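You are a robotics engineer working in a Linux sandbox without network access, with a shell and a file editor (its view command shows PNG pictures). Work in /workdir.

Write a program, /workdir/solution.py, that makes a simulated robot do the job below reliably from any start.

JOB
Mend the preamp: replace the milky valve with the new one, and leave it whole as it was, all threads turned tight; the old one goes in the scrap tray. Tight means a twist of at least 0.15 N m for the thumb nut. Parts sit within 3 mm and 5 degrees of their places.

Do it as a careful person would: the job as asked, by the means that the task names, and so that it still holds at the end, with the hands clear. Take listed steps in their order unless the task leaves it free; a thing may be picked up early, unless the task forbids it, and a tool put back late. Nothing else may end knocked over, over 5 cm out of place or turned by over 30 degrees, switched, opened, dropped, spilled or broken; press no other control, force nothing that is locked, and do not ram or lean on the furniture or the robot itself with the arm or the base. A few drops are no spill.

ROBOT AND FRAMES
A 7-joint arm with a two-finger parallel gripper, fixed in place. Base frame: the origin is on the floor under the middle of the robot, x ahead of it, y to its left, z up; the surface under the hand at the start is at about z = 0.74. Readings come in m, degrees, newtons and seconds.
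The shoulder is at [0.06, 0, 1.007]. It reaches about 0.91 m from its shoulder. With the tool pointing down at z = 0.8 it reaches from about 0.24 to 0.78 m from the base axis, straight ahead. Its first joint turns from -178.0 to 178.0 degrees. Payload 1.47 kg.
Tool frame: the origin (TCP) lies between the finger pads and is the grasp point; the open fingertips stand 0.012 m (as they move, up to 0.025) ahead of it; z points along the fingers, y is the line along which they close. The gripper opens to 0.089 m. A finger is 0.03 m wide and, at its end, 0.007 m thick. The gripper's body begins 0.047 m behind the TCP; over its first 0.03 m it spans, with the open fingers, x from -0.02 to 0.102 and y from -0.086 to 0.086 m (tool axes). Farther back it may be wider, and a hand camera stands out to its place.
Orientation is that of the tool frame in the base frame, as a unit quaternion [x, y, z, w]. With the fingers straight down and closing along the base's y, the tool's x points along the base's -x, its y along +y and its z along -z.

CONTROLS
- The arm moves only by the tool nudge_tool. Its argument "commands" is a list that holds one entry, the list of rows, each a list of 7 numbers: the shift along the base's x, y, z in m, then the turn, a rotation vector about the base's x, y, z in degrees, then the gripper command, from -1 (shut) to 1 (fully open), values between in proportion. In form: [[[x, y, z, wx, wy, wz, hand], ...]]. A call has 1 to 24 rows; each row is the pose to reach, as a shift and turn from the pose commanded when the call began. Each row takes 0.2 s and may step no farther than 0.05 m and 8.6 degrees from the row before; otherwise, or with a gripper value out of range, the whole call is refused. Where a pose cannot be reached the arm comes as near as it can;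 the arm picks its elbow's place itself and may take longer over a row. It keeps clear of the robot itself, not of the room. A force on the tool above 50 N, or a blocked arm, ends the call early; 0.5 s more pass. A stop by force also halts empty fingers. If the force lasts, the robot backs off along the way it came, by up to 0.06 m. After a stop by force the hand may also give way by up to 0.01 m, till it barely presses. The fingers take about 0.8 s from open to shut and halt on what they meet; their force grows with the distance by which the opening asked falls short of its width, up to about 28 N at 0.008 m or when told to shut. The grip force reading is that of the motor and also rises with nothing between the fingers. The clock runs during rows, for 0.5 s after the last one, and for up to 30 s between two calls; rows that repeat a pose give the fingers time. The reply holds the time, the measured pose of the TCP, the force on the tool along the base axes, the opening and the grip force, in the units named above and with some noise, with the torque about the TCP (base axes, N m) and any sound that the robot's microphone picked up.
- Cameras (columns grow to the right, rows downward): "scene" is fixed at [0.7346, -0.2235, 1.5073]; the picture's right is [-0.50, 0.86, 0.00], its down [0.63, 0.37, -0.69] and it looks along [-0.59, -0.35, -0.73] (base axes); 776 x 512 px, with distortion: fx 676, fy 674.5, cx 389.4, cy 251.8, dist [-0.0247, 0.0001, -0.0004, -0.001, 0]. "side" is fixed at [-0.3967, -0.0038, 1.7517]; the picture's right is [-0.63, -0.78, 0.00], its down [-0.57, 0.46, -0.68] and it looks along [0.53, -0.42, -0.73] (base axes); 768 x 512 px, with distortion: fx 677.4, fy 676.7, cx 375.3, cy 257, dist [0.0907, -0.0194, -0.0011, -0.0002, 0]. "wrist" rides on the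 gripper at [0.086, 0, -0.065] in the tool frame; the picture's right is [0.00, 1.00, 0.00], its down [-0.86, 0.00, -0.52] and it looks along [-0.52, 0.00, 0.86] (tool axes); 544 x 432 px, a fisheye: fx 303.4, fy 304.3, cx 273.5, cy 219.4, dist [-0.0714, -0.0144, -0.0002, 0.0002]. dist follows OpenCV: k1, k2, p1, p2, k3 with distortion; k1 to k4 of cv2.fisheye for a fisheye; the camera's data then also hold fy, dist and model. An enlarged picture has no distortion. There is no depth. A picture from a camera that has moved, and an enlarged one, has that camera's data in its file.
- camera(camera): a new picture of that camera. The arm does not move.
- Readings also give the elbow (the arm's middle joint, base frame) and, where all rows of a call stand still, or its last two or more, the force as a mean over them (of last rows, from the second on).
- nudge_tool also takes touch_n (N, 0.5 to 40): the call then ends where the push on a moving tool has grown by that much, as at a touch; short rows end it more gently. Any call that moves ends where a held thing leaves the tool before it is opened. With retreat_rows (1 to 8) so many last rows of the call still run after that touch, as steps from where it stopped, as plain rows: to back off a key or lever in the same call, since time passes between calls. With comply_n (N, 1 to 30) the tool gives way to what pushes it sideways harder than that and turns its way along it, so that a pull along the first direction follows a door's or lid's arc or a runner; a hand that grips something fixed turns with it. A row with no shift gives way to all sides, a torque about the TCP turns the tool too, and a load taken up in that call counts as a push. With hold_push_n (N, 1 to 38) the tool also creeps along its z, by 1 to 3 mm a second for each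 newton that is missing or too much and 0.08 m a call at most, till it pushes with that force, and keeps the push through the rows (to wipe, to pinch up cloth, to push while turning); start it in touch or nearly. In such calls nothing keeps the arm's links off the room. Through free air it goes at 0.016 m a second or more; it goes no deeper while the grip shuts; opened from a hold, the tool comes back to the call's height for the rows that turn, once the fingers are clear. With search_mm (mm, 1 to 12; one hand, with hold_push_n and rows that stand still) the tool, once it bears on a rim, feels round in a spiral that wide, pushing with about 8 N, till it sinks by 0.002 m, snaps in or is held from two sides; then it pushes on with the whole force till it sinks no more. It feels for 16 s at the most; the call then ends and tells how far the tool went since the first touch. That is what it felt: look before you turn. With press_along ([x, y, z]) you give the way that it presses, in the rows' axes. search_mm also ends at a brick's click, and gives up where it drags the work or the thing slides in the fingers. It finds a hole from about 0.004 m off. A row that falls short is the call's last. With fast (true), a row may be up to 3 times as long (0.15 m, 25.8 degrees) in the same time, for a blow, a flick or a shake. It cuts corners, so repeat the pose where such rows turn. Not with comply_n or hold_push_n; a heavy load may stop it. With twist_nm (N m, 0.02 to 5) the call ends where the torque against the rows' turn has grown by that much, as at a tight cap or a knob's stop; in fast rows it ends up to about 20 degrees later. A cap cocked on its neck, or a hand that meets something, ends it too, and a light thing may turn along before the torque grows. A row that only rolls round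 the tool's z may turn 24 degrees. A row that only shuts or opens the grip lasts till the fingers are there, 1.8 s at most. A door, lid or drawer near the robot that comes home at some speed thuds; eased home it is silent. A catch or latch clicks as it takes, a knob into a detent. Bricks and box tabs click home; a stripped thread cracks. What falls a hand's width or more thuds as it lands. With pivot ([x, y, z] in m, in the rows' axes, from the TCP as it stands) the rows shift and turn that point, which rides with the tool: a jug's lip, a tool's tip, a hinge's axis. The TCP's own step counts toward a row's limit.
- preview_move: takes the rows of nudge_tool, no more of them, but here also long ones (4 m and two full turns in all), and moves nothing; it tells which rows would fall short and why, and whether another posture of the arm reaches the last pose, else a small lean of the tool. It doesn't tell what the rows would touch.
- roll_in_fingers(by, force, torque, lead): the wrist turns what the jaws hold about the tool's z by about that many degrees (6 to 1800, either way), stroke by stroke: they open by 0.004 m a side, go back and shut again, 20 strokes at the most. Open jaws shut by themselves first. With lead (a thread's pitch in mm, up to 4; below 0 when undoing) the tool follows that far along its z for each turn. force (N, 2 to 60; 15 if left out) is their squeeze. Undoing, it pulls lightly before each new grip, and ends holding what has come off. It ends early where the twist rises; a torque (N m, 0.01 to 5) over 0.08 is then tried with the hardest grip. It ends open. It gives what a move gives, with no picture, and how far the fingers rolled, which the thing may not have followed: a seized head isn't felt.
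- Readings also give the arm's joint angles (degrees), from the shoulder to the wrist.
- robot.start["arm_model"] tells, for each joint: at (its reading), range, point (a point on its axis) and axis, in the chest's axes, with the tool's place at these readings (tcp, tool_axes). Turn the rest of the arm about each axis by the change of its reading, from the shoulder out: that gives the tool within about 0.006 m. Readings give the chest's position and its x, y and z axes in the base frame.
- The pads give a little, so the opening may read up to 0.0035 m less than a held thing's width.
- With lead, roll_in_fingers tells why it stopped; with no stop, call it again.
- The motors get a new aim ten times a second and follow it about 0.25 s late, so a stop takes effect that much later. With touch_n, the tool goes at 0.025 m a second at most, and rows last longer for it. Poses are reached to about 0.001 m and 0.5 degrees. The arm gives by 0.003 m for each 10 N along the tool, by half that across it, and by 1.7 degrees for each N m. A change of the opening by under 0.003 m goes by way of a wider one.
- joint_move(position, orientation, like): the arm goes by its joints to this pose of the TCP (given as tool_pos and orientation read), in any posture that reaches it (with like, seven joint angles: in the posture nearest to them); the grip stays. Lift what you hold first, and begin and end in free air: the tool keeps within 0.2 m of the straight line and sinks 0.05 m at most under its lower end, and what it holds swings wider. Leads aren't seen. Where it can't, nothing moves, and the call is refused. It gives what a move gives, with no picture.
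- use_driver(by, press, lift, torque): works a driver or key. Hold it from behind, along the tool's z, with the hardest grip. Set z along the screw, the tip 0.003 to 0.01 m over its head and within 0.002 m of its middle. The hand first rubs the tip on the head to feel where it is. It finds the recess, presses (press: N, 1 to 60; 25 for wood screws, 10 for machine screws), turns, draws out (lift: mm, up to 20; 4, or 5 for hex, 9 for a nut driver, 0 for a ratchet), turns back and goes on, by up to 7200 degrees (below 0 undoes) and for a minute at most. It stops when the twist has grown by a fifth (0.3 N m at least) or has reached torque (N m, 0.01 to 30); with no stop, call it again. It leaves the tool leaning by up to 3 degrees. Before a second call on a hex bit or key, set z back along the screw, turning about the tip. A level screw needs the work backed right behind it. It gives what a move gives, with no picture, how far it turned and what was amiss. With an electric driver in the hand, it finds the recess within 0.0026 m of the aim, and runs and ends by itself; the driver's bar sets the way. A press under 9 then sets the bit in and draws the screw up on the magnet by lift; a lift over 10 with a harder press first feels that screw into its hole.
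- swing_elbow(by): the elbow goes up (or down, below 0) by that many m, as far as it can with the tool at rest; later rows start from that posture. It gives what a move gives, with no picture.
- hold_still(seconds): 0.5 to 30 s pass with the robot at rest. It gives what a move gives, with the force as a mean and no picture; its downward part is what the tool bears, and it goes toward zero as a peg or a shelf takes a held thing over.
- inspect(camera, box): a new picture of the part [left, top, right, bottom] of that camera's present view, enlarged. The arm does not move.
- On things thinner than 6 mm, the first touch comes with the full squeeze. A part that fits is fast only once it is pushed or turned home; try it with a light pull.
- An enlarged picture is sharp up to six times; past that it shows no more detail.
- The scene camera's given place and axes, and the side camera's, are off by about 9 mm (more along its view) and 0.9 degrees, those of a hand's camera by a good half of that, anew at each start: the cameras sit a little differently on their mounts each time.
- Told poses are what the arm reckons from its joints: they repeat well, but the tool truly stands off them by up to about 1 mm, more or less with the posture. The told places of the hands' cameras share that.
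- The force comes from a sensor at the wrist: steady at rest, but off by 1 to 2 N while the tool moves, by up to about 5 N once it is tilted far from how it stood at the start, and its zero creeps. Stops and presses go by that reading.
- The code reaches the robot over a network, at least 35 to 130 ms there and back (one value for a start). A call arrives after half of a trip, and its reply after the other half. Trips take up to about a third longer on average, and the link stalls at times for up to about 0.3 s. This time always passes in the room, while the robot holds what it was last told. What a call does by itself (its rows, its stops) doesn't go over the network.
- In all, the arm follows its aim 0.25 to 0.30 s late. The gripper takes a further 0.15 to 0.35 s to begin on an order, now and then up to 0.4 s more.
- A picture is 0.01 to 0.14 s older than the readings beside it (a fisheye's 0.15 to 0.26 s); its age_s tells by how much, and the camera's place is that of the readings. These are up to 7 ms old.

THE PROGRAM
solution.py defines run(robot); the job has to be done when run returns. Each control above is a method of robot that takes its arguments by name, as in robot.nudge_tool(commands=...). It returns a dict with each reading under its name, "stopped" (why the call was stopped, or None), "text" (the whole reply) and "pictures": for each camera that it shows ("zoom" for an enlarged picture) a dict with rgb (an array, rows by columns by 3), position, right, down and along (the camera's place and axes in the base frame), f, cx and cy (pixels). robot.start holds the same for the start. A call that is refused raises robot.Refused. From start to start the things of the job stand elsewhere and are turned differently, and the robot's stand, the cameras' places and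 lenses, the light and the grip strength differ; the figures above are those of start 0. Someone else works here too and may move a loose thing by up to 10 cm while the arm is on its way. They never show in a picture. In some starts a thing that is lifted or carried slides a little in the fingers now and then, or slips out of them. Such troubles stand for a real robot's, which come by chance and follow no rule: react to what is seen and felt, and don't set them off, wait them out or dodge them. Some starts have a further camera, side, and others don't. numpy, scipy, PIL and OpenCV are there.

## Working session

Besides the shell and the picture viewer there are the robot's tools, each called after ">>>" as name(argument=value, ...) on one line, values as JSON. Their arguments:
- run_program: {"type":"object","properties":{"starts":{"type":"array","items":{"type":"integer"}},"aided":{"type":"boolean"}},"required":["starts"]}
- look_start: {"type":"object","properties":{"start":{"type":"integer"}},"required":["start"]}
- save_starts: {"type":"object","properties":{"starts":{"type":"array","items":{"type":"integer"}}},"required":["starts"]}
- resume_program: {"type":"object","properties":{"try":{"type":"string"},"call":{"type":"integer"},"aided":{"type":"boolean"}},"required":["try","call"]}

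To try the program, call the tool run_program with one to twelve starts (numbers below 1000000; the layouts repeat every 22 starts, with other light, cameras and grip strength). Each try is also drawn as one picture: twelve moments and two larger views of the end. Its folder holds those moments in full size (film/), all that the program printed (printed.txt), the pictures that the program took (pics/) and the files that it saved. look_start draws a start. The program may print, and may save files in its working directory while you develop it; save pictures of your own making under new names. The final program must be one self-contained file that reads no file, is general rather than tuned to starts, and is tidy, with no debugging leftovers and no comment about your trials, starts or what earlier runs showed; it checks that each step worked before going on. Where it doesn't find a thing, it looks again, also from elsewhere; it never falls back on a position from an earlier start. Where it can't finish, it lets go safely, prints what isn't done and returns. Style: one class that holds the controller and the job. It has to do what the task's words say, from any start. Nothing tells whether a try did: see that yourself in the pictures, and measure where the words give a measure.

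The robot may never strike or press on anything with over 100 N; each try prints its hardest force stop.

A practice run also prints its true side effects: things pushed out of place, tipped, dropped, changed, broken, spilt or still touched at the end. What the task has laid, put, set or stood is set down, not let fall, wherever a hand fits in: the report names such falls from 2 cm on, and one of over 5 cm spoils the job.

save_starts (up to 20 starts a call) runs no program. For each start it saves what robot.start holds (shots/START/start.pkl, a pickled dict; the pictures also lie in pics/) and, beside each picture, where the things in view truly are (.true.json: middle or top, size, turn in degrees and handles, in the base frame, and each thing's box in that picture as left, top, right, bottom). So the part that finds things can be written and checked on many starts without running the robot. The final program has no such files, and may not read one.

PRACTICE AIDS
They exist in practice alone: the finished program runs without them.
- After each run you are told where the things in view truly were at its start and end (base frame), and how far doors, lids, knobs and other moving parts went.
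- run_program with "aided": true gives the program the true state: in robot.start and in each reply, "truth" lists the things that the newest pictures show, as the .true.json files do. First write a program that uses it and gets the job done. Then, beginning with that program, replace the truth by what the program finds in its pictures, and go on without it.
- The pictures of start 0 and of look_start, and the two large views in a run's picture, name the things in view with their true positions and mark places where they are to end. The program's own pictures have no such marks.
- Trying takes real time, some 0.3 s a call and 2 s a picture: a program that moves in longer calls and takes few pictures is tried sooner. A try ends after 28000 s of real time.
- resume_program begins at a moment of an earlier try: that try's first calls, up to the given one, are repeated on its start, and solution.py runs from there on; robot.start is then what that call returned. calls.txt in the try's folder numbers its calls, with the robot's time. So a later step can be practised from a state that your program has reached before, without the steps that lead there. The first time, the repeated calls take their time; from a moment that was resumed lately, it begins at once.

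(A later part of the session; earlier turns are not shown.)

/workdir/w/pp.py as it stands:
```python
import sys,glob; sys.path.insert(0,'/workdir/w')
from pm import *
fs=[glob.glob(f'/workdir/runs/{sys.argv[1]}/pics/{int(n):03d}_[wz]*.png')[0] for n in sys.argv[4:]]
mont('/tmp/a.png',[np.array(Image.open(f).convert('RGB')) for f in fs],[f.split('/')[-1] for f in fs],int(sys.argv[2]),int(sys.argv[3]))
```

>>> run_program(starts=[284,285,286,287,288,289,290,291,292,293,294,295])

```text
start 284: the program ran to its end; ended at 799 s after 452 calls; force stops 0; side effects: none; picture: runs/057_start284/film.png
truly, at the start (base frame, m): valve guard middle [0.195, -0.506, 0.859], turned -180.0 degrees; thumb nut middle [0.263, -0.506, 0.892], turned -180.0 degrees; thumb nut middle [0.127, -0.506, 0.892], turned -180.0 degrees; valve middle [0.221, -0.506, 0.828], turned -180.0 degrees; new valve middle [0.001, -0.522, 0.782], turned -140.0 degrees; milky valve middle [0.169, -0.506, 0.828], turned -180.0 degrees; scrap tray top [0.381, -0.44, 0.744], turned 158.0 degrees; preamp gain knob middle [0.131, -0.463, 0.764], turned to -140.0 degrees (shut -140.0, open 140.0); valve preamp middle [0.195, -0.53, 0.817], turned -180.0 degrees
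truly, at the end (base frame, m): valve guard middle [0.195, -0.506, 0.859], turned -180.0 degrees; thumb nut middle [0.263, -0.505, 0.892], turned 71.0 degrees; thumb nut middle [0.127, -0.506, 0.892], turned 32.0 degrees; valve middle [0.221, -0.505, 0.828], turned -180.0 degrees; new valve middle [0.169, -0.505, 0.828], turned 179.0 degrees; milky valve middle [0.377, -0.445, 0.759], turned -14.0 degrees; scrap tray top [0.382, -0.44, 0.744], turned 158.0 degrees; pop shield middle [-0.13, -0.535, 0.869], turned -130.0 degrees; valve preamp middle [0.195, -0.529, 0.817], turned -180.0 degrees; preamp gain knob middle [0.131, -0.463, 0.764], turned to -140.0 degrees (shut -140.0, open 140.0); valve holder middle [0.036, -0.613, 0.751], turned 152.0 degrees; leaflet middle [0.241, -0.787, 0.873], turned 176.0 degrees
truly, parts that move: preamp gain knob turns from -140 (shut) to 140 (open) degrees: -140 at the start, -140 to -140 on the way, -140 at the end; red power switch turns from -14 (shut) to 14 (open) degrees: -14 at the start, -14 to -14 on the way, -14 at the end; desktop synth cutoff knob turns from -140 (shut) to 140 (open) degrees: 75 at the start, 75 to 75 on the way, 75 at the end; desktop synth volume knob turns from -140 (shut) to 140 (open) degrees: -60 at the start, -60 to -60 on the way, -60 at the end
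Setback: the guard is not where it was thought to be.
The preamp is mended.
clock 799.2 real 1049 looks 66

start 285: the program ran to its end; ended at 672 s after 389 calls; force stops 0; side effects: none; picture: runs/057_start285/film.png
truly, at the start (base frame, m): valve guard middle [0.531, -0.326, 0.859], turned -135.0 degrees; thumb nut middle [0.579, -0.278, 0.892], turned -135.0 degrees; thumb nut middle [0.483, -0.374, 0.892], turned -135.0 degrees; valve middle [0.549, -0.308, 0.828], turned -135.0 degrees; new valve middle [0.45, -0.242, 0.782], turned -110.0 degrees; milky valve middle [0.513, -0.344, 0.828], turned -135.0 degrees; scrap tray top [0.648, -0.19, 0.744], turned -122.0 degrees
truly, at the end (base frame, m): valve guard middle [0.531, -0.327, 0.859], turned -135.0 degrees; thumb nut middle [0.579, -0.278, 0.892], turned -79.0 degrees; thumb nut middle [0.483, -0.374, 0.892], turned 89.0 degrees; valve middle [0.549, -0.308, 0.828], turned -135.0 degrees; new valve middle [0.512, -0.344, 0.828], turned -135.0 degrees; milky valve middle [0.652, -0.191, 0.759], turned -131.0 degrees; scrap tray top [0.647, -0.19, 0.744], turned -122.0 degrees; pop shield middle [0.322, -0.576, 0.869], turned -85.0 degrees; valve preamp middle [0.548, -0.343, 0.817], turned -135.0 degrees; preamp gain knob middle [0.455, -0.341, 0.764], turned to -140.0 degrees (shut -140.0, open 140.0); valve holder middle [0.441, -0.465, 0.751], turned -162.0 degrees
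truly, parts that move: red power switch turns from -14 (shut) to 14 (open) degrees: -14 at the start, -14 to -14 on the way, -14 at the end; preamp gain knob turns from -140 (shut) to 140 (open) degrees: -140 at the start, -140 to -140 on the way, -140 at the end; desktop synth cutoff knob turns from -140 (shut) to 140 (open) degrees: 75 at the start, 75 to 75 on the way, 75 at the end
The preamp is mended.
clock 672.5 real 974 looks 50

start 286: the program ran to its end; ended at 862 s after 493 calls; force stops 0; side effects: none; picture: runs/057_start286/film.png
truly, at the start (base frame, m): valve guard middle [0.195, -0.506, 0.859], turned -180.0 degrees; thumb nut middle [0.263, -0.506, 0.892], turned -180.0 degrees; thumb nut middle [0.127, -0.506, 0.892], turned -180.0 degrees; valve middle [0.221, -0.506, 0.828], turned -180.0 degrees; new valve middle [0.077, -0.345, 0.782], turned 108.0 degrees; milky valve middle [0.169, -0.506, 0.828], turned -180.0 degrees; scrap tray top [0.385, -0.537, 0.744], turned -167.0 degrees; pop shield middle [-0.13, -0.535, 0.869], turned -130.0 degrees; stand stem middle [-0.16, -0.445, 0.78], turned 180.0 degrees; valve holder middle [-0.007, -0.445, 0.751], turned -149.0 degrees; shield holder middle [-0.13, -0.535, 0.752], turned -130.0 degrees; preamp gain knob middle [0.131, -0.463, 0.764], turned to -140.0 degrees (shut -140.0, open 140.0); stand base middle [-0.278, -0.49, 0.758], turned -180.0 degrees; valve preamp middle [0.195, -0.53, 0.817], turned -180.0 degrees
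truly, at the end (base frame, m): valve guard middle [0.195, -0.506, 0.859], turned 180.0 degrees; thumb nut middle [0.263, -0.505, 0.892], turned -113.0 degrees; thumb nut middle [0.127, -0.505, 0.892], turned 26.0 degrees; valve middle [0.221, -0.505, 0.828], turned 180.0 degrees; new valve middle [0.169, -0.505, 0.828], turned -179.0 degrees; milky valve middle [0.385, -0.543, 0.759], turned 22.0 degrees; scrap tray top [0.385, -0.537, 0.744], turned -167.0 degrees; pop shield middle [-0.13, -0.535, 0.869], turned -130.0 degrees; valve preamp middle [0.195, -0.529, 0.817], turned 180.0 degrees; preamp gain knob middle [0.131, -0.462, 0.764], turned to -140.0 degrees (shut -140.0, open 140.0); valve holder middle [-0.007, -0.445, 0.751], turned -149.0 degrees
truly, parts that move: preamp gain knob turns from -140 (shut) to 140 (open) degrees: -140 at the start, -140 to -140 on the way, -140 at the end; red power switch turns from -14 (shut) to 14 (open) degrees: -14 at the start, -14 to -14 on the way, -14 at the end; desktop synth cutoff knob turns from -140 (shut) to 140 (open) degrees: 75 at the start, 75 to 75 on the way, 75 at the end; desktop synth volume knob turns from -140 (shut) to 140 (open) degrees: -60 at the start, -60 to -60 on the way, -60 at the end
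Setback: the new valve slipped out of the fingers.
The preamp is mended.
clock 861.7 real 1104 looks 76

start 287: the program ran to its end; ended at 520 s after 317 calls; force stops 0; side effects: valve new is still touched; picture: runs/057_start287/film.png
truly, at the start (base frame, m): valve guard middle [0.566, -0.291, 0.859], turned -135.0 degrees; thumb nut middle [0.614, -0.243, 0.892], turned -135.0 degrees; thumb nut middle [0.518, -0.339, 0.892], turned -135.0 degrees; valve middle [0.585, -0.272, 0.828], turned -135.0 degrees; new valve middle [0.43, -0.33, 0.755], turned 158.0 degrees; milky valve middle [0.548, -0.309, 0.828], turned -135.0 degrees; scrap tray top [0.716, -0.174, 0.744], turned -162.0 degrees; pop shield middle [0.357, -0.541, 0.869], turned -85.0 degrees; stand stem middle [0.272, -0.499, 0.78], turned -135.0 degrees
truly, at the end (base frame, m): valve guard middle [0.496, -0.049, 0.764], turned -120.0 degrees; thumb nut middle [0.567, -0.121, 0.748], turned -74.0 degrees; thumb nut middle [0.298, -0.389, 0.748], turned -105.0 degrees; valve middle [0.585, -0.272, 0.828], turned -135.0 degrees; new valve middle [0.184, -0.337, 0.759], turned 148.0 degrees; milky valve middle [0.713, -0.172, 0.759], turned 9.0 degrees; scrap tray top [0.717, -0.174, 0.744], turned -162.0 degrees; stand stem middle [0.272, -0.499, 0.78], turned -135.0 degrees; stand base middle [0.22, -0.614, 0.758], turned -135.0 degrees; shield holder middle [0.357, -0.541, 0.752], turned -85.0 degrees; pop shield middle [0.357, -0.541, 0.869], turned -85.0 degrees; valve holder middle [0.431, -0.234, 0.751], turned -112.0 degrees; preamp gain knob middle [0.491, -0.306, 0.764], turned to -140.0 degrees (shut -140.0, open 140.0); valve preamp middle [0.583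, -0.308, 0.817], turned -135.0 degrees
truly, parts that move: preamp gain knob turns from -140 (shut) to 140 (open) degrees: -140 at the start, -140 to -140 on the way, -140 at the end; red power switch turns from -14 (shut) to 14 (open) degrees: -14 at the start, -14 to -14 on the way, -14 at the end; desktop synth cutoff knob turns from -140 (shut) to 140 (open) degrees: 75 at the start, 75 to 75 on the way, 75 at the end
Setback: the new valve met something on its way down.
Setback: the new valve met something on its way down.
Setback: the new valve met something on its way down.
Setback: the new valve met something on its way down.
Setback: the new valve met something on its way down.
Setback: the new valve met something on its way down.
Setback: the new valve met something on its way down.
Setback: the new valve met something on its way down.
Setback: the new valve met something on its way down.
Not done: fit the new valve; refit the guard; refit and tighten the left nut; refit and tighten the right nut.
clock 519.5 real 684 looks 40

start 288: the program ran to its end; ended at 664 s after 401 calls; force stops 0; side effects: none; picture: runs/057_start288/film.png
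truly, at the start (base frame, m): valve guard middle [0.566, -0.291, 0.859], turned -135.0 degrees; thumb nut middle [0.614, -0.243, 0.892], turned -135.0 degrees; thumb nut middle [0.518, -0.339, 0.892], turned -135.0 degrees; valve middle [0.585, -0.272, 0.828], turned -135.0 degrees; new valve middle [0.384, -0.203, 0.782], turned 132.0 degrees; milky valve middle [0.548, -0.309, 0.828], turned -135.0 degrees; scrap tray top [0.672, -0.127, 0.744], turned -125.0 degrees; pop shield middle [0.357, -0.541, 0.869], turned -85.0 degrees; preamp gain knob middle [0.491, -0.306, 0.764], turned to -140.0 degrees (shut -140.0, open 140.0); valve holder middle [0.411, -0.411, 0.751], turned -145.0 degrees; valve preamp middle [0.583, -0.308, 0.817], turned -135.0 degrees; stand stem middle [0.272, -0.499, 0.78], turned -135.0 degrees; shield holder middle [0.357, -0.541, 0.752], turned -85.0 degrees
truly, at the end (base frame, m): valve guard middle [0.566, -0.29, 0.859], turned -135.0 degrees; thumb nut middle [0.614, -0.242, 0.892], turned -62.0 degrees; thumb nut middle [0.518, -0.339, 0.892], turned 53.0 degrees; valve middle [0.585, -0.272, 0.828], turned -135.0 degrees; new valve middle [0.548, -0.309, 0.828], turned -136.0 degrees; milky valve middle [0.676, -0.128, 0.76], turned 77.0 degrees; scrap tray top [0.672, -0.127, 0.744], turned -125.0 degrees; pop shield middle [0.357, -0.541, 0.869], turned -85.0 degrees; valve preamp middle [0.583, -0.308, 0.817], turned -135.0 degrees; preamp gain knob middle [0.491, -0.306, 0.764], turned to -140.0 degrees (shut -140.0, open 140.0); valve holder middle [0.411, -0.411, 0.751], turned -145.0 degrees
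truly, parts that move: preamp gain knob turns from -140 (shut) to 140 (open) degrees: -140 at the start, -140 to -140 on the way, -140 at the end; red power switch turns from -14 (shut) to 14 (open) degrees: -14 at the start, -14 to -14 on the way, -14 at the end; desktop synth cutoff knob turns from -140 (shut) to 140 (open) degrees: 75 at the start, 75 to 75 on the way, 75 at the end; desktop synth volume knob turns from -140 (shut) to 140 (open) degrees: -60 at the start, -60 to -60 on the way, -60 at the end
The preamp is mended.
clock 663.6 real 902 looks 49

start 289: the program ran to its end; ended at 710 s after 399 calls; force stops 0; side effects: none; picture: runs/057_start289/film.png
truly, at the start (base frame, m): valve guard middle [0.566, -0.291, 0.859], turned -135.0 degrees; thumb nut middle [0.614, -0.243, 0.892], turned -135.0 degrees; thumb nut middle [0.518, -0.339, 0.892], turned -135.0 degrees; valve middle [0.585, -0.272, 0.828], turned -135.0 degrees; new valve middle [0.435, -0.285, 0.782], turned 124.0 degrees; milky valve middle [0.548, -0.309, 0.828], turned -135.0 degrees; scrap tray top [0.725, -0.18, 0.744], turned -137.0 degrees
truly, at the end (base frame, m): valve guard middle [0.566, -0.291, 0.859], turned -135.0 degrees; thumb nut middle [0.614, -0.243, 0.892], turned -94.0 degrees; thumb nut middle [0.518, -0.339, 0.892], turned 80.0 degrees; valve middle [0.585, -0.272, 0.828], turned -135.0 degrees; new valve middle [0.548, -0.309, 0.828], turned -135.0 degrees; milky valve middle [0.722, -0.179, 0.759], turned 35.0 degrees; scrap tray top [0.726, -0.181, 0.744], turned -137.0 degrees; pop shield middle [0.357, -0.541, 0.869], turned -85.0 degrees; valve preamp middle [0.583, -0.308, 0.817], turned -135.0 degrees;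 preamp gain knob middle [0.491, -0.306, 0.764], turned to -140.0 degrees (shut -140.0, open 140.0); valve holder middle [0.509, -0.486, 0.751], turned -161.0 degrees
truly, parts that move: red power switch turns from -14 (shut) to 14 (open) degrees: -14 at the start, -14 to -14 on the way, -14 at the end; preamp gain knob turns from -140 (shut) to 140 (open) degrees: -140 at the start, -140 to -140 on the way, -140 at the end; desktop synth cutoff knob turns from -140 (shut) to 140 (open) degrees: 75 at the start, 75 to 75 on the way, 75 at the end; desktop synth volume knob turns from -140 (shut) to 140 (open) degrees: -60 at the start, -60 to -60 on the way, -60 at the end
The preamp is mended.
clock 709.6 real 958 looks 49

start 290: the program ran to its end; ended at 686 s after 407 calls; force stops 0; side effects: none; picture: runs/057_start290/film.png
truly, at the start (base frame, m): valve guard middle [0.556, 0.145, 0.859], turned -90.0 degrees; thumb nut middle [0.556, 0.213, 0.892], turned -90.0 degrees; thumb nut middle [0.556, 0.077, 0.892], turned -90.0 degrees; valve middle [0.556, 0.171, 0.828], turned -90.0 degrees; new valve middle [0.425, 0.303, 0.782], turned 48.0 degrees; milky valve middle [0.556, 0.119, 0.828], turned -90.0 degrees; scrap tray top [0.675, 0.328, 0.744], turned -97.0 degrees; pop shield middle [0.585, -0.18, 0.869], turned -40.0 degrees; stand stem middle [0.495, -0.21, 0.78], turned -90.0 degrees; preamp gain knob middle [0.513, 0.081, 0.764], turned to -140.0 degrees (shut -140.0, open 140.0)
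truly, at the end (base frame, m): valve guard middle [0.555, 0.145, 0.859], turned -90.0 degrees; thumb nut middle [0.555, 0.213, 0.892], turned -41.0 degrees; thumb nut middle [0.555, 0.077, 0.892], turned 90.0 degrees; valve middle [0.555, 0.171, 0.828], turned -90.0 degrees; new valve middle [0.555, 0.119, 0.828], turned -90.0 degrees; milky valve middle [0.67, 0.327, 0.759], turned 75.0 degrees; scrap tray top [0.676, 0.328, 0.744], turned -97.0 degrees; pop shield middle [0.585, -0.18, 0.869], turned -40.0 degrees; valve preamp middle [0.579, 0.145, 0.817], turned -90.0 degrees; preamp gain knob middle [0.513, 0.081, 0.764], turned to -140.0 degrees (shut -140.0, open 140.0); valve holder middle [0.654, -0.053, 0.751], turned -72.0 degrees
truly, parts that move: preamp gain knob turns from -140 (shut) to 140 (open) degrees: -140 at the start, -140 to -140 on the way, -140 at the end; red power switch turns from -14 (shut) to 14 (open) degrees: -14 at the start, -14 to -14 on the way, -14 at the end; desktop synth cutoff knob turns from -140 (shut) to 140 (open) degrees: 75 at the start, 75 to 75 on the way, 75 at the end; desktop synth volume knob turns from -140 (shut) to 140 (open) degrees: -60 at the start, -60 to -60 on the way, -60 at the end
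The preamp is mended.
clock 686.3 real 943 looks 50

start 291: the program ran to its end; ended at 698 s after 396 calls; force stops 0; side effects: none; picture: runs/057_start291/film.png
truly, at the start (base frame, m): valve guard middle [0.245, -0.556, 0.859], turned -180.0 degrees; thumb nut middle [0.313, -0.556, 0.892], turned -180.0 degrees; thumb nut middle [0.177, -0.556, 0.892], turned -180.0 degrees; valve middle [0.271, -0.556, 0.828], turned -180.0 degrees; new valve middle [0.149, -0.383, 0.782], turned -61.0 degrees; milky valve middle [0.219, -0.556, 0.828], turned -180.0 degrees; scrap tray top [0.433, -0.566, 0.744], turned 168.0 degrees; preamp gain knob middle [0.181, -0.513, 0.764], turned to -140.0 degrees (shut -140.0, open 140.0); pop shield middle [-0.08, -0.585, 0.869], turned -130.0 degrees; valve preamp middle [0.245, -0.58, 0.817], turned -180.0 degrees
truly, at the end (base frame, m): valve guard middle [0.245, -0.555, 0.859], turned -180.0 degrees; thumb nut middle [0.313, -0.555, 0.892], turned -103.0 degrees; thumb nut middle [0.177, -0.555, 0.892], turned 55.0 degrees; valve middle [0.271, -0.555, 0.828], turned 180.0 degrees; new valve middle [0.219, -0.555, 0.828], turned -180.0 degrees; milky valve middle [0.431, -0.563, 0.759], turned -21.0 degrees; scrap tray top [0.433, -0.567, 0.744], turned 168.0 degrees; pop shield middle [-0.08, -0.585, 0.869], turned -130.0 degrees; valve preamp middle [0.245, -0.579, 0.817], turned 180.0 degrees; preamp gain knob middle [0.181, -0.513, 0.764], turned to -140.0 degrees (shut -140.0, open 140.0); leaflet middle [0.251, -0.826, 0.873], turned 165.0 degrees; valve holder middle [0.027, -0.538, 0.751], turned 161.0 degrees
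truly, parts that move: preamp gain knob turns from -140 (shut) to 140 (open) degrees: -140 at the start, -140 to -140 on the way, -140 at the end; red power switch turns from -14 (shut) to 14 (open) degrees: -14 at the start, -14 to -14 on the way, -14 at the end; desktop synth cutoff knob turns from -140 (shut) to 140 (open) degrees: 75 at the start, 75 to 75 on the way, 75 at the end
The preamp is mended.
clock 697.9 real 973 looks 50

start 292: the program ran to its end; ended at 795 s after 463 calls; force stops 0; side effects: none; picture: runs/057_start292/film.png
truly, at the start (base frame, m): valve guard middle [0.602, -0.326, 0.859], turned -135.0 degrees; thumb nut middle [0.65, -0.278, 0.892], turned -135.0 degrees; thumb nut middle [0.554, -0.374, 0.892], turned -135.0 degrees; valve middle [0.62, -0.308, 0.828], turned -135.0 degrees; new valve middle [0.298, -0.354, 0.755], turned -104.0 degrees; milky valve middle [0.583, -0.344, 0.828], turned -135.0 degrees; scrap tray top [0.739, -0.216, 0.744], turned -137.0 degrees; pop shield middle [0.392, -0.576, 0.869], turned -85.0 degrees; stand stem middle [0.307, -0.534, 0.78], turned -135.0 degrees; stand base middle [0.256, -0.649, 0.758], turned -135.0 degrees; shield holder middle [0.392, -0.576, 0.752], turned -85.0 degrees; valve holder middle [0.395, -0.371, 0.751], turned -100.0 degrees
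truly, at the end (base frame, m): valve guard middle [0.601, -0.326, 0.859], turned -134.0 degrees; thumb nut middle [0.65, -0.278, 0.892], turned -75.0 degrees; thumb nut middle [0.553, -0.374, 0.892], turned 30.0 degrees; valve middle [0.62, -0.307, 0.828], turned -135.0 degrees; new valve middle [0.583, -0.344, 0.828], turned -134.0 degrees; milky valve middle [0.736, -0.214, 0.759], turned 34.0 degrees; scrap tray top [0.741, -0.217, 0.744], turned -137.0 degrees; pop shield middle [0.392, -0.576, 0.869], turned -85.0 degrees; preamp gain knob middle [0.526, -0.341, 0.764], turned to -140.0 degrees (shut -140.0, open 140.0); valve preamp middle [0.618, -0.343, 0.817], turned -135.0 degrees; valve holder middle [0.395, -0.371, 0.751], turned -100.0 degrees
truly, parts that move: preamp gain knob turns from -140 (shut) to 140 (open) degrees: -140 at the start, -140 to -140 on the way, -140 at the end; red power switch turns from -14 (shut) to 14 (open) degrees: -14 at the start, -14 to -14 on the way, -14 at the end; desktop synth cutoff knob turns from -140 (shut) to 140 (open) degrees: 75 at the start, 75 to 75 on the way, 75 at the end
The preamp is mended.
clock 795.5 real 1086 looks 61

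start 293: the program ran to its end; ended at 805 s after 471 calls; force stops 0; side effects: none; picture: runs/057_start293/film.png
truly, at the start (base frame, m): valve guard middle [0.637, -0.291, 0.859], turned -135.0 degrees; thumb nut middle [0.685, -0.243, 0.892], turned -135.0 degrees; thumb nut middle [0.589, -0.339, 0.892], turned -135.0 degrees; valve middle [0.655, -0.272, 0.828], turned -135.0 degrees; new valve middle [0.503, -0.407, 0.782], turned -35.0 degrees; milky valve middle [0.619, -0.309, 0.828], turned -135.0 degrees; scrap tray top [0.729, -0.137, 0.744], turned -144.0 degrees
truly, at the end (base frame, m): valve guard middle [0.637, -0.291, 0.859], turned -135.0 degrees; thumb nut middle [0.685, -0.242, 0.892], turned 57.0 degrees; thumb nut middle [0.589, -0.339, 0.892], turned 73.0 degrees; valve middle [0.655, -0.272, 0.828], turned -135.0 degrees; new valve middle [0.618, -0.309, 0.828], turned -135.0 degrees; milky valve middle [0.73, -0.139, 0.759], turned 27.0 degrees; scrap tray top [0.729, -0.137, 0.744], turned -144.0 degrees; pop shield middle [0.428, -0.541, 0.869], turned -85.0 degrees; preamp gain knob middle [0.561, -0.306, 0.764], turned to -140.0 degrees (shut -140.0, open 140.0); valve preamp middle [0.654, -0.307, 0.817], turned -135.0 degrees; valve holder middle [0.464, -0.298, 0.751], turned -136.0 degrees
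truly, parts that move: preamp gain knob turns from -140 (shut) to 140 (open) degrees: -140 at the start, -140 to -140 on the way, -140 at the end; red power switch turns from -14 (shut) to 14 (open) degrees: -14 at the start, -14 to -14 on the way, -14 at the end; desktop synth cutoff knob turns from -140 (shut) to 140 (open) degrees: 75 at the start, 75 to 75 on the way, 75 at the end
Setback: the old valve slipped out of the fingers.
Setback: the guard slipped out of the fingers.
The preamp is mended.
clock 804.7 real 1135 looks 75

start 294: the program ran to its end; ended at 720 s after 428 calls; force stops 0; side effects: none; picture: runs/057_start294/film.png
truly, at the start (base frame, m): valve guard middle [0.556, 0.095, 0.859], turned -90.0 degrees; thumb nut middle [0.556, 0.163, 0.892], turned -90.0 degrees; thumb nut middle [0.556, 0.027, 0.892], turned -90.0 degrees; valve middle [0.556, 0.121, 0.828], turned -90.0 degrees; new valve middle [0.507, -0.129, 0.782], turned -11.0 degrees; milky valve middle [0.556, 0.069, 0.828], turned -90.0 degrees; scrap tray top [0.615, 0.29, 0.744], turned -74.0 degrees
truly, at the end (base frame, m): valve guard middle [0.556, 0.096, 0.859], turned -90.0 degrees; thumb nut middle [0.555, 0.163, 0.892], turned 139.0 degrees; thumb nut middle [0.555, 0.027, 0.892], turned 89.0 degrees; valve middle [0.555, 0.121, 0.828], turned -90.0 degrees; new valve middle [0.555, 0.069, 0.828], turned -89.0 degrees; milky valve middle [0.62, 0.294, 0.76], turned -85.0 degrees; scrap tray top [0.614, 0.29, 0.744], turned -74.0 degrees; pop shield middle [0.585, -0.23, 0.869], turned -40.0 degrees; valve preamp middle [0.579, 0.095, 0.817], turned -90.0 degrees; preamp gain knob middle [0.513, 0.031, 0.764], turned to -140.0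 degrees (shut -140.0, open 140.0); valve holder middle [0.418, 0.033, 0.751], turned -90.0 degrees
truly, parts that move: red power switch turns from -14 (shut) to 14 (open) degrees: -14 at the start, -14 to -14 on the way, -14 at the end; preamp gain knob turns from -140 (shut) to 140 (open) degrees: -140 at the start, -140 to -140 on the way, -140 at the end; desktop synth cutoff knob turns from -140 (shut) to 140 (open) degrees: 75 at the start, 75 to 75 on the way, 75 at the end; desktop synth volume knob turns from -140 (shut) to 140 (open) degrees: -60 at the start, -60 to -60 on the way, -60 at the end
Setback: the guard is not where it was thought to be.
The preamp is mended.
clock 720.1 real 988 looks 62

start 295: the program ran to its end; ended at 827 s after 473 calls; force stops 0; side effects: none; picture: runs/057_start295/film.png
truly, at the start (base frame, m): valve guard middle [0.538, 0.39, 0.859], turned -45.0 degrees; thumb nut middle [0.49, 0.438, 0.892], turned -45.0 degrees; thumb nut middle [0.586, 0.342, 0.892], turned -45.0 degrees; valve middle [0.52, 0.408, 0.828], turned -45.0 degrees; new valve middle [0.649, 0.277, 0.782], turned 76.0 degrees; milky valve middle [0.556, 0.371, 0.828], turned -45.0 degrees; scrap tray top [0.434, 0.578, 0.744], turned -59.0 degrees; green synth lead middle [0.173, 0.724, 0.743]; yellow synth lead middle [0.328, 0.613, 0.743]
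truly, at the end (base frame, m): valve guard middle [0.536, 0.388, 0.859], turned -46.0 degrees; thumb nut middle [0.49, 0.437, 0.892], turned 19.0 degrees; thumb nut middle [0.584, 0.339, 0.892], turned 157.0 degrees; valve middle [0.519, 0.407, 0.828], turned -46.0 degrees; new valve middle [0.555, 0.369, 0.828], turned -45.0 degrees; milky valve middle [0.432, 0.578, 0.76], turned 112.0 degrees; scrap tray top [0.435, 0.579, 0.744], turned -59.0 degrees; pop shield middle [0.788, 0.18, 0.869], turned 5.0 degrees; preamp gain knob middle [0.55, 0.312, 0.764], turned to -140.0 degrees (shut -140.0, open 140.0); valve preamp middle [0.554, 0.405, 0.817], turned -46.0 degrees; valve holder middle [0.551, 0.253, 0.751], turned -49.0 degrees
truly, parts that move: red power switch turns from -14 (shut) to 14 (open) degrees: -14 at the start, -14 to -14 on the way, -14 at the end; preamp gain knob turns from -140 (shut) to 140 (open) degrees: -140 at the start, -140 to -140 on the way, -140 at the end; desktop synth cutoff knob turns from -140 (shut) to 140 (open) degrees: 75 at the start, 75 to 75 on the way, 75 at the end; desktop synth volume knob turns from -140 (shut) to 140 (open) degrees: -60 at the start, -60 to -60 on the way, -60 at the end
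Setback: the guard is not home.
The preamp is mended.
clock 826.6 real 1119 looks 71
```

```bash
cd /workdir && cp cand_053.py solution.py; grep -n "== fit_new_valve" -A48 runs/057_start287/log.txt | cut -c1-230 | head -75; grep -n "chart new valve" runs/057_start287/log.txt | cut -c1-200; ls runs/057_start287/pics | grep png | tail -14 | tr '\n' ' '; ls runs/057_start287 | tr '\n' ' '
```

```text
122: 376.6  == fit_new_valve call 206
123- 386.2  fit new valve v29 q0.79 moved (0.8,3.2,-0.1)
124- 386.2  fit new valve v29 q0.78 moved (-3.4,-3.9,-0.1)
125- 386.2  fit new valve v29 q0.61 moved (4.3,5.8,-0.6)
126- 386.2  fit new valve v29 q0.65 moved (2.8,1.8,-0.3)
127- 386.2  fit new valve v29 q0.82 moved (0.3,0.0,1.0)
128- 386.2  located new valve at (124.4,-68.5,756.4) lean 91.5
129- 386.2  grasp new valve h 32 lean 0 room 14 arm [   0.43    0.     35.14 -121.24]
130- 391.6  fit new valve v30 q0.74 moved (-0.0,0.1,-0.8)
131- 391.6  located new valve at (124.5,-68.7,755.6) lean 91.5
132- 391.6  grasp new valve h 32 lean 0 room 14 arm [   0.43    0.     35.   -120.96]
133- 395.8  fit new valve v31 q0.83 moved (0.1,-0.2,-0.6)
134- 395.8  located new valve at (124.8,-68.8,755.0) lean 91.5
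135- 401.4  place new valve (257.5,-240.2,757.6) h 0 room 81 arm [   0.29    0.15   24.66 -118.57]
136- 405.5  fit held valve v32 q0.58 moved (-0.5,1.6,-5.2)
137- 405.5  in hand new valve change (0.7,-1.5,5.2) at (299.4,-241.8,789.1) lean 88.8
138- 406.7  ! 227 {'touch_n': 3} z 0.784 F [0.2, 0.4, 0.8] stopped in row 4: the force on the tool changed by as much as was asked; the commanded pose now lies on the row's line, as far along as the tool got
139- 408.1  ! 228 {'touch_n': 3} z 0.784 F [-0.3, 0.4, 1.0] stopped in row 3: the force on the tool changed by as much as was asked; the commanded pose now lies on the row's line, as far along as the tool got
140- 409.2  ! 229 {'touch_n': 3} z 0.7838 F [-0.3, -0.4, 1.5] stopped in row 3: the force on the tool changed by as much as was asked; the commanded pose now lies on the row's line, as far along as the tool got
141- 410.4  lower gap 13.5 push 1.5
142- 410.4  SETBACK RuntimeError('the new valve met something on its way down') ['fit_new_valve', 'fetch_new_valve', 'park', 'bring_down', 'require'] call 229 view 32
143- 410.4  == recover call 229
144- 414.8  draw_up True 14.5 [-0.3, 0.21, -0.5]
145- 416.7  place new valve (257.5,-240.2,757.6) h 0 room 84 arm [   0.3     5.59   27.33 -124.2 ]
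146- 419.3  fit held valve v33 q0.56 moved (-0.2,0.7,0.8)
147- 419.3  in hand new valve change (0.4,-0.6,-0.7) at (299.4,-240.3,792.0) lean 92.1
148- 420.5  ! 238 {'touch_n': 3} z 0.7844 F [0.1, 0.1, -0.2] stopped in row 4: the force on the tool changed by as much as was asked; the commanded pose now lies on the row's line, as far along as the tool got
149- 421.8  ! 239 {'touch_n': 3} z 0.7842 F [-0.3, 0.1, 0.7] stopped in row 2: the force on the tool changed by as much as was asked; the commanded pose now lies on the row's line, as far along as the tool got
150- 422.9  ! 240 {'touch_n': 3} z 0.7841 F [0.3, 0.3, 1.7] stopped in row 3: the force on the tool changed by as much as was asked; the commanded pose now lies on the row's line, as far along as the tool got
151- 424.1  lower gap 13.8 push 1.7
152- 424.1  SETBACK RuntimeError('the new valve met something on its way down') ['recover', 'stand_clear', 'park', 'bring_down', 'require'] call 240 view 33
153- 424.1  == recover call 240
154- 428.5  draw_up True 14.0 [-0.42, -0.51, -0.32]
155- 430.4  place new valve (257.5,-240.2,757.6) h 0 room 82 arm [   0.3     4.5    26.86 -123.06]
156- 433.0  fit held valve v34 q0.52 moved (-0.2,-0.3,1.5)
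157- 433.0  in hand new valve change (-0.3,0.1,-1.5) at (299.3,-239.8,793.5) lean 91.8
158- 434.2  ! 249 {'touch_n': 3} z 0.7842 F [0.0, 0.6, 1.1] stopped in row 4: the force on the tool changed by as much as was asked; the commanded pose now lies on the row's line, as far along as the tool got
159- 435.6  ! 250 {'touch_n': 3} z 0.7841 F [-0.1, 0.2, 1.8] stopped in row 3: the force on the tool changed by as much as was asked; the commanded pose now lies on the row's line, as far along as the tool got
160- 436.8  ! 251 {'touch_n': 3} z 0.7841 F [-0.2, 0.1, 1.5] stopped in row 3: the force on the tool changed by as much as was asked; the commanded pose now lies on the row's line, as far along as the tool got
161- 438.0  lower gap 14.9 push 1.5
162- 438.0  SETBACK RuntimeError('the new valve met something on its way down') ['recover', 'stand_clear', 'park', 'bring_down', 'require'] call 251 view 34
163- 438.0  == recover call 251
164- 442.3  draw_up True 14.2 [-0.37, -0.23, -0.36]
165- 444.2  place new valve (257.5,-240.2,757.6) h 0 room 82 arm [   0.3     4.23   26.46 -122.74]
166- 446.8  fit held valve v35 q0.47 moved (-0.2,0.2,1.3)
167- 446.8  in hand new valve change (0.0,-0.2,-1.3) at (300.0,-240.4,791.9) lean 91.8
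168- 448.0  ! 260 {'touch_n': 3} z 0.7843 F [-0.1, 0.4, 1.5] stopped in row 4: the force on the tool changed by as much as was asked; the commanded pose now lies on the row's line, as far along as the tool got
169- 449.3  ! 261 {'touch_n': 3} z 0.7845 F [-0.5, 0.7, 1.2] stopped in row 2: the force on the tool changed by as much as was asked; the commanded pose now lies on the row's line, as far along as the tool got
170- 450.4  ! 262 {'touch_n': 3} z 0.7845 F [-0.8, 0.3, 1.4] stopped in row 3: the force on the tool changed by as much as was asked; the commanded pose now lies on the row's line, as far along as the tool got
6:  51.1  chart new valve at (128.0,-68.0,756.5) lean 91.5
244_wrist.png 249_zoom.png 251_zoom.png 254_wrist.png 258_wrist.png 265_zoom.png 276_zoom.png 288_zoom.png 300_zoom.png 311_zoom.png 323_zoom.png 334_zoom.png 346_zoom.png 357_zoom.png calls.txt film film.png log.txt map013.png pics printed.txt solution.py state0.pkl state146.pkl state165.pkl state171.pkl state206.pkl state229.pkl state240.pkl state251.pkl state262.pkl state273.pkl state284.pkl state295.pkl state306.pkl state32.pkl state89.pkl 
```

```bash
cd /workdir && sed -n '432,482p;530,620p;746,812p' src/b_class.py
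```

```text
                    & (positions[:, 2] + (rotations[:, 2] @ points.T).min(1) > BENCH + 0.001))
        return np.where(feasible, self.room(poses, points, without or name), -1)

    def can_grip(self, name):
        return self.room_for_hand([grasp for _, grasp in grasps(name, self.loose[name])], name).max() >= 0.004

    def choose_grasp(self, name, pose, merit=None):
        """The grasp with the best hold, room and further merit, out of those that have room enough."""
        costs, options = zip(*grasps(name, pose))
        scores = [(merit(grasp, pose) if merit else 0) - cost - tilt_of(grasp) / 60 + min(space, 0.025) / 0.025
                  - abs(roll_for(grasp) - self.roll) / 1500 + self.chance.uniform(0, 0.02) if space >= 0.004 else -99
                  for cost, grasp, space in zip(costs, options, self.room_for_hand(options, name))]
        require(max(scores) > -99, f'there is no room to grip the {name}')
        return options[int(np.argmax(scores))]

    def free_place(self, rotation):
        """A pose for the held part, in any yaw, on bare bench: near by, but well away from other things."""
        name, frame, spare = self.held, self.chart[0], self.obstacles()[1]
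        points = plane(frame[0], bearing(frame[1][:, 0]), (-0.3, -0.24), (0.3, 0.16), 0.02, BENCH).reshape(-1, 3)
        points = points[spare[cells(frame, points)] > 0.025]
        require(len(points), 'there is no bare place on the bench')
        hand = moved(self.tool_for(resting_pose(name, rotation, 0 * UP)), hand_points(width_of(name) + 0.02))
        lift = max(0, 0.002 - hand[:, 2].min()) * UP
        poses = [resting_pose(name, turn('z', yaw) @ rotation, lift) for yaw in range(0, 360, 15)]
        options = [(pose[0] + point, pose[1]) for pose in poses for point in points]
        shape, wanted = part_points(name, 0.02), 0.1 if 'valve' in name else 0.05
        cloud = np.array([moved(pose, shape) for pose in options])
        space, middle = spare[cells(frame, cloud)].min(1), cloud.mean(1)
        tools = [self.tool_for(pose) for pose in options]
        stacked = tuple(map(np.array, zip(*tools)))
        rolls = roll_for(stacked)
        scores = (2 * np.minimum(space, wanted) / wanted - 99 * ((space < 0.012) | ~reachable(*stacked))
                  - np.linalg.norm((middle - self.pose[0])[:, :2], axis=1) + self.chance.uniform(0, 0.03, len(options))
                  - 3 * ramp(np.abs(np.linalg.norm((middle - SHOULDER)[:, :2], axis=1) - 0.46), 0.1, 0.25)
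                  - np.abs(rolls - self.roll) / 1000 - ramp(np.abs(rolls), 130, 200))
        if self.loose.get('new valve'):
            scores -= ramp(np.linalg.norm(cloud - self.loose['new valve'][0], axis=2).min(1), 0.16, 0.05)
        best = np.argsort(-scores)[:1200]
        room = self.room_for_hand([tools[index] for index in best], name)
        if name != 'old valve' and lean(rotation) > 45 and (name == 'guard' or lean(rotation) < 135):
            again = compose(invert(poses[0]), next_grasp(name, poses[0]))
            room = np.minimum(room, self.room_for_hand([compose(options[index], again) for index in best], name))
        scores = scores[best] + np.minimum(room, 0.04) / 0.04 - 99 * (room < 0.004)
        require(scores.max() > -50, f'there is no room to put the {name} down')
        return options[best[scores.argmax()]]

    def tool_for(self, pose):
        """The tool pose that puts the held part in a pose."""
        return compose(pose, invert(self.in_hand))

    def swing(self, poses):
    def reach_down(self, grasp):
        for _ in range(2):
            self.move(grasp, 0.02, touch_n=5)
            if self.pose[0][2] < grasp[0][2] + 0.002:
                return
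        raise RuntimeError('the fingers met something on their way down')

    def make_room(self, name):
        """Where a loose part cannot be gripped, puts its nearest neighbour aside that can."""
        if not self.can_grip(name):     # in a later map, the part's own shadow can pass for a neighbour
            self.chart, self.fields = self.first_chart, {}
        if not self.can_grip(name):
            points = moved(self.loose[name], part_points(name, 0.02))
            gaps = {other: np.linalg.norm(moved(pose, part_points(other, 0.02))[:, None] - points, axis=2).min()
                    for other, pose in self.loose.items()
                    if pose and other not in (*self.done, 'tray') and self.can_grip(other)}
            if gaps and min(gaps.values()) < 0.08:
                self.put_aside(min(gaps, key=gaps.get))

    def pick_up(self, name, merit=None):
        """Takes a loose part, watching it while the hand closes in."""
        require(self.loose[name], f'the {name} was not found')
        for height in (HOVER, 0.04, 0.04, 0.04):
            self.make_room(name)
            self.opening, expected = width_of(name) + 0.02, self.loose[name]
            grasp = self.choose_grasp(name, expected, merit)
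            self.travel(raised(grasp, height))
            found = self.locate(name, [self.look()])
            if height < HOVER and apart(name, found, expected) < 0.005:
                self.reach_down(compose(found, compose(invert(expected), grasp)))
                self.grip(name, found)
                self.move(raised(self.pose, 0.02), 0.01)
                return
        raise RuntimeError(f'the {name} does not keep still')

    def pick_upright(self, name):
        """Takes a loose part from straight above, after righting it if it has fallen over."""
        for _ in range(5):
            self.pick_up(name, functools.partial(suits_righting, name))
            if lean(FINGERS_DOWN @ self.in_hand[1]) < 3:
                return
            self.park()
        raise RuntimeError(f'the {name} cannot be gripped upright')

    def lower(self, target, force):
        """Lowers the held part toward a pose till it bears; returns how far above the pose that is."""
        goal, gaps = self.tool_for(raised(target, -0.006)), [1.0]
        for _ in range(4):
            stopped = self.move(goal, 0.0015, touch_n=force)
            gaps.append(self.gap_to(target))
            if not stopped:
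                self.shift(self.pose[0][2] - goal[0][2])
            if not stopped or gaps[-1] < 0.001 or gaps[-1] > gaps[-2] - 0.0005:
                break
        return gaps[-1]

    def gap_to(self, target):
        return compose(self.pose, self.in_hand)[0][2] - target[0][2]

    def bring_down(self, target):
        """Carries the held part to a resting pose and lets it bear there, gently."""
        self.travel(self.tool_for(raised(target, 0.035)))
        self.check_hand()
        self.move(self.tool_for(raised(target, 0.02)))
        self.move(self.tool_for(raised(target, 0.008)), 0.004, touch_n=3)
        require(self.lower(target, 3) < 0.009, f'the {self.held} met something on its way down')

    def park(self):
        """Sets the held part down on a free place of the bench."""
        name = self.held
        rotation, settled = set_down_rotations(name, self.in_hand)
        target = self.free_place(rotation)
        self.bring_down(target)
        self.let_go()
        under = np.array([*middle_of(name, self.loose[name])[:2], BENCH])
        self.note_loose(name, resting_pose(name, target[1] @ rotation.T @ settled, under))

    def lay_in_tray(self):
        """Rests the held valve aslant on the tray's floor, and lets it swing flat between loosened fingers."""
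        name, tray = self.held, self.loose['tray']
        poses = self.choose_way_into(tray)
        self.travel(self.tool_for(raised(poses[0], 0.06)))
        change = compose(self.locate('tray', [self.look()]), invert(tray))
        poses = [compose(change, pose) for pose in poses]
        self.bring_down(poses[0])
        if lean(poses[0][1]) < 80:
            self.set_fingers(width_of(name) - 0.0037)
            self.follow(self.swing(poses)[1:], touch_n=15)
        self.let_go(0.01)
        self.note_loose(name, poses[-1])

        self.done.add(name)

    def examine(self, name):
        """Goes round a loose valve till its pose is sure; tells whether its stripe was seen."""
        require(self.loose[name], f'the {name} was not found')
        views, start = [], np.clip(self.roll, -135, 135)
        rolls = sorted((-135, -45, 45, 135), key=lambda roll: abs(roll - start))
        for roll in rolls:
            middle = moved(self.loose[name], 0.04 * UP)
            self.face(middle, 180 + bearing(middle - SHOULDER) - roll)
            views.append(self.look(middle, 0.07))
            if len(views) > 1:
                pose = self.locate(name, views)
                if name == 'old valve' or lean(pose[1]) > 45:
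                    return False
                pose = with_stripe(views, pose)
                if pose:
                    self.loose[name] = pose
                    return True
        return False

    def suits_socket(self, grasp, pose):
        """The merit of a grasp of the new valve that clears its neighbours in the socket and shows its stripe."""
        tool = compose(self.seat('new valve'), compose(invert(pose), grasp))
        heading = wrap(heading_of(tool[1]) - self.yaw)
        return 1.5 * (tilt_of(tool) < 5 and reachable(*tool)) * np.sqrt(ramp(abs(abs(heading - 90) - 51), 11, 3))

    def fetch_new_valve(self):
        """Brings the new valve over its socket, standing it elsewhere first if the grip on it needs that."""
        name = 'new valve'
        for _ in range(4):
            striped = self.examine(name)
            self.pick_up(name, self.suits_socket if striped else functools.partial(suits_righting, name))
            if striped and self.suits_socket(self.pose, compose(self.pose, self.in_hand)) > 0:
                view = self.check_hand()
                angle = stripe_angle(view, compose(self.pose, self.in_hand))
                if angle is not None and abs(angle) < 12:
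                    self.in_hand = turned(self.in_hand, angle)
                    front, over = self.way_in(name)
                    self.travel(front)
                    self.move(over)
                    return
            self.park()
        raise RuntimeError('the new valve cannot be gripped for its socket')

    def insert_new_valve(self):
        name = 'new valve'
        target = self.seat(name)
        self.move(self.tool_for(raised(target, 0.06)), 0.02)
        self.confirm_preamp(self.look())
        socket = raised(target, SOCKET_TOP - CHASSIS_TOP)
        found, quality = fit_part([self.look(socket[0], 0.03)], 'socket', socket, socket,
                                  (0.001, 0.001, 0, 0, 0, 0), (0.003, 0.0015, 0.001, 0.0006))
        if quality > 0.5:
            target = target[0] + found[0] - socket[0], target[1]
        self.check_hand()
        self.move(self.tool_for(raised(target, 0.04)))
        self.move(self.tool_for(raised(target, 0.018)), 0.01, touch_n=5)
        self.sounds = []
        gap = self.seat_held(target, 10, 0.007)
        if gap < 0.009 and 'snap' not in self.sounds:
            gap = self.lower(target, 15)
        require('snap' in self.sounds or gap < 0.003, 'the new valve does not go into its socket')
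        self.let_go()
        self.note_fitted(name)

    def fit_new_valve(self):
```

View /workdir/runs/057_start287/film.png

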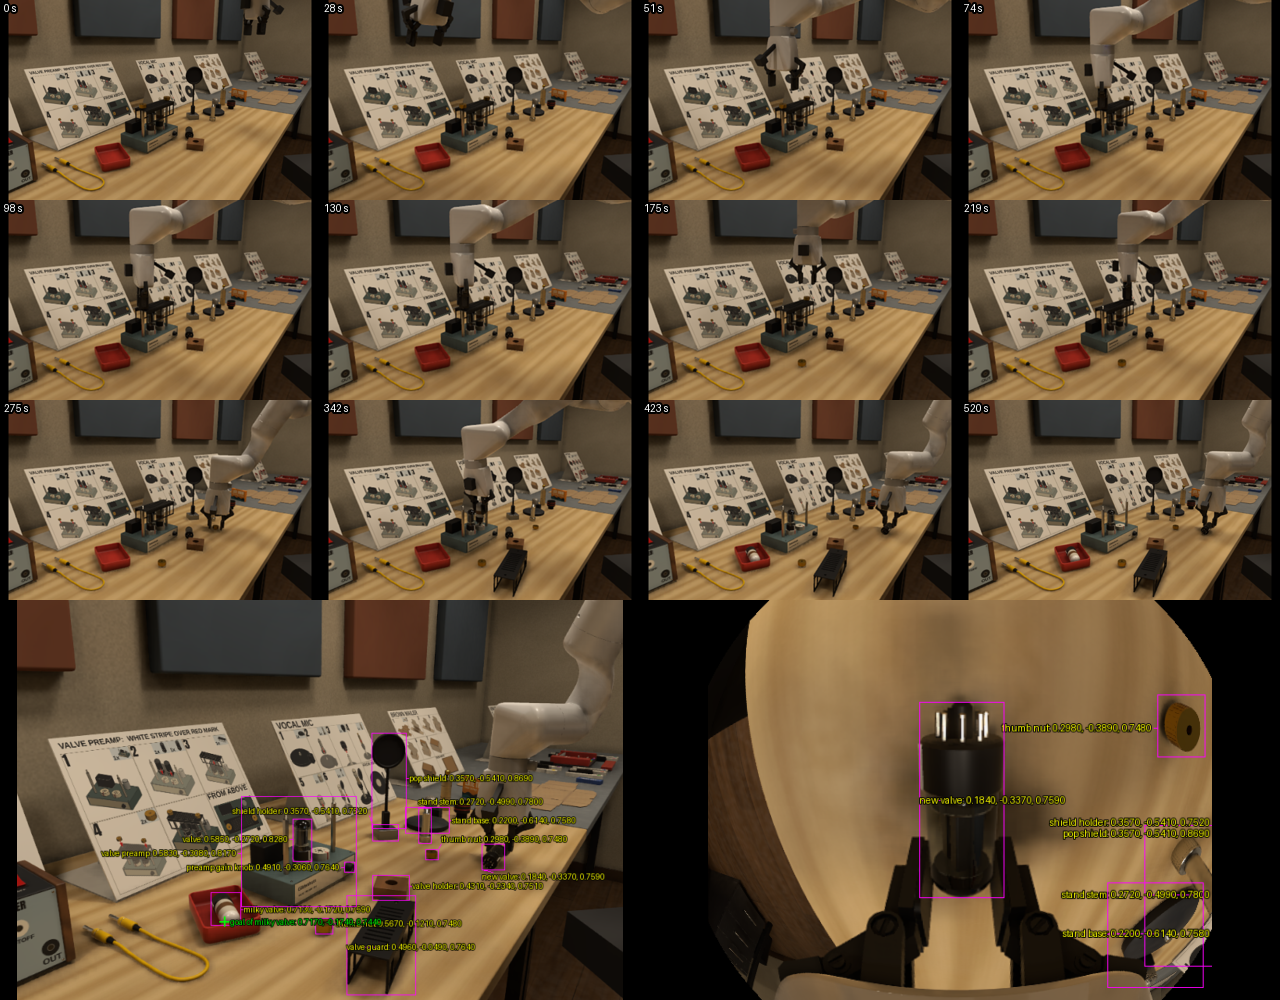

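```bash
cd /workdir && python w/pp.py 057_start287 4 400 258 265 276 357; ls w; grep -n "def grasps" -A42 src/a_head.py src/a2_map.py | cut -d- -f3- | cut -c1-150; grep -n "def set_down_rotations" -A24 src/a_head.py src/a2_map.py | cut -d- -f3- | cut -c1-150; grep -ln "STATE" w/*
```

```text
(1600, 400)
base.py
cal.pkl
cal.py
cf.py
cf2.py
cf3.py
collect.py
cs.py
dev.py
ds.py
ed.py
gf.py
gf2.py
gg.py
gs.py
lay.py
lg.sh
m.png
m2.png
mont.py
offl.py
pm.py
pp.py
pr.sh
res.py
rp.py
rp2.py
rp3.py
rp4.py
scenes0.png
scenes1.png
scenes2.png
scenes3.png
se.py
sl.py
sl2.py
st.py
sum.sh
t1.py
t10.py
t11.py
t12.py
t2.py
t3.py
t4.py
t5.py
t6.py
t7.py
t8.py
t9.py
tru.py
v0.py
v1.py
vd.py
vl.py
vm.py
vs.py
vs2.py
src/a2_map.py:355:def grasps(name, pose):
    """The tool poses in which a resting part can be gripped, each after a cost for a poorer hold."""
    if name in NUTS:
        return list(nut_grasps(pose))
    if name == 'guard':
        return guard_grasps(pose)
    if lean(pose[1]) < 10:
        return [(0, (moved(pose, VALVE_GRIP * UP), tool_down(bearing(pose[1][:, 0]) + heading, pitch)))
                for heading in range(0, 360, 4) for pitch in (0, -10, 10, -20, 20, -30, 30)]
    return [(abs(along - 0.05) / 0.04 + abs(side) / 30, lying_grasp(pose, along, half, pitch, side))
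            for along in (0.052, 0.044, 0.06, 0.036, 0.068, 0.028, 0.02) for half in (0, 180)
            for pitch in range(-20, 61, 10) for side in (0, -15, 15)]


def next_grasp(name, pose):
    """A grasp by which a fallen part, once it is set down in a pose, can be righted further."""
    if name == 'guard':
        return max((grasp for cost, grasp in guard_grasps(pose) if not cost), key=lambda grasp: grasp[0][2])
    return raised(lying_grasp(pose, middle_of(name)[2], 0, 55), 0.003)


def least_lean(name, in_hand):
    """The least lean at which a held part can be set down so that it settles, with the hand off the bench."""
    leans, spare = ((0, 10, 20, 90, 100, 110, 180), -0.002) if name in NUTS else ((0, LYING), 0.01)
    rotation, hand = FINGERS_DOWN @ in_hand[1], moved(invert(in_hand), hand_points(width_of(name) + 0.02))
    for angle in leans:
        upward = leaning(rotation, angle)[2]
        height = (hand @ upward).min() - (part_points(name, 0.004) @ upward).min()
        if abs(lean(rotation) - angle) < 61 and height > spare:
            return angle
    return leans[-1]


def set_down_rotations(name, in_hand):
    """The rotation in which a held part is set down, as near to upright as may be, and that in which it settles."""
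    rotation = FINGERS_DOWN @ in_hand[1]
    if name == 'guard':
        axes = np.vstack([np.eye(3), -np.eye(3)])
        upward = rotation @ axes[np.argmax(axes @ rotation[2] * [1.3, 1, 2.7, 1.3, 1, 1])]
        return 2 * [Rotation.align_vectors([UP], [upward])[0].as_matrix() @ rotation]
    angle = least_lean(name, in_hand)
    settled = min((0, 90 if name in NUTS else LYING, 180), key=lambda rest: abs(rest - angle))
    return leaning(rotation, angle), leaning(rotation, settled)
src/a2_map.py:388:def set_down_rotations(name, in_hand):
    """The rotation in which a held part is set down, as near to upright as may be, and that in which it settles."""
    rotation = FINGERS_DOWN @ in_hand[1]
    if name == 'guard':
        axes = np.vstack([np.eye(3), -np.eye(3)])
        upward = rotation @ axes[np.argmax(axes @ rotation[2] * [1.3, 1, 2.7, 1.3, 1, 1])]
        return 2 * [Rotation.align_vectors([UP], [upward])[0].as_matrix() @ rotation]
    angle = least_lean(name, in_hand)
    settled = min((0, 90 if name in NUTS else LYING, 180), key=lambda rest: abs(rest - angle))
    return leaning(rotation, angle), leaning(rotation, settled)


def suits_righting(name, grasp, pose):
    """The merit of a grasp of a fallen part: the nearer to upright it can then be set down, the better."""
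    if name == 'guard' or lean(pose[1]) <= 10:
        return 0
    in_hand = compose(invert(grasp), pose)
    angle = least_lean(name, in_hand)
    gain = lean(pose[1]) - angle
    return gain / 20 - (lean(FINGERS_DOWN @ in_hand[1]) - angle) ** 2 / 3000 if gain >= 10 else 0


def on_tray_floor(tray, rotation):
    """A valve of that rotation in the tray's frame, placed so that it lies in the middle once it has swung flat."""
    depth = (part_points('old valve', 0.004) @ rotation.T)[:, 2].min()
w/res.py
```

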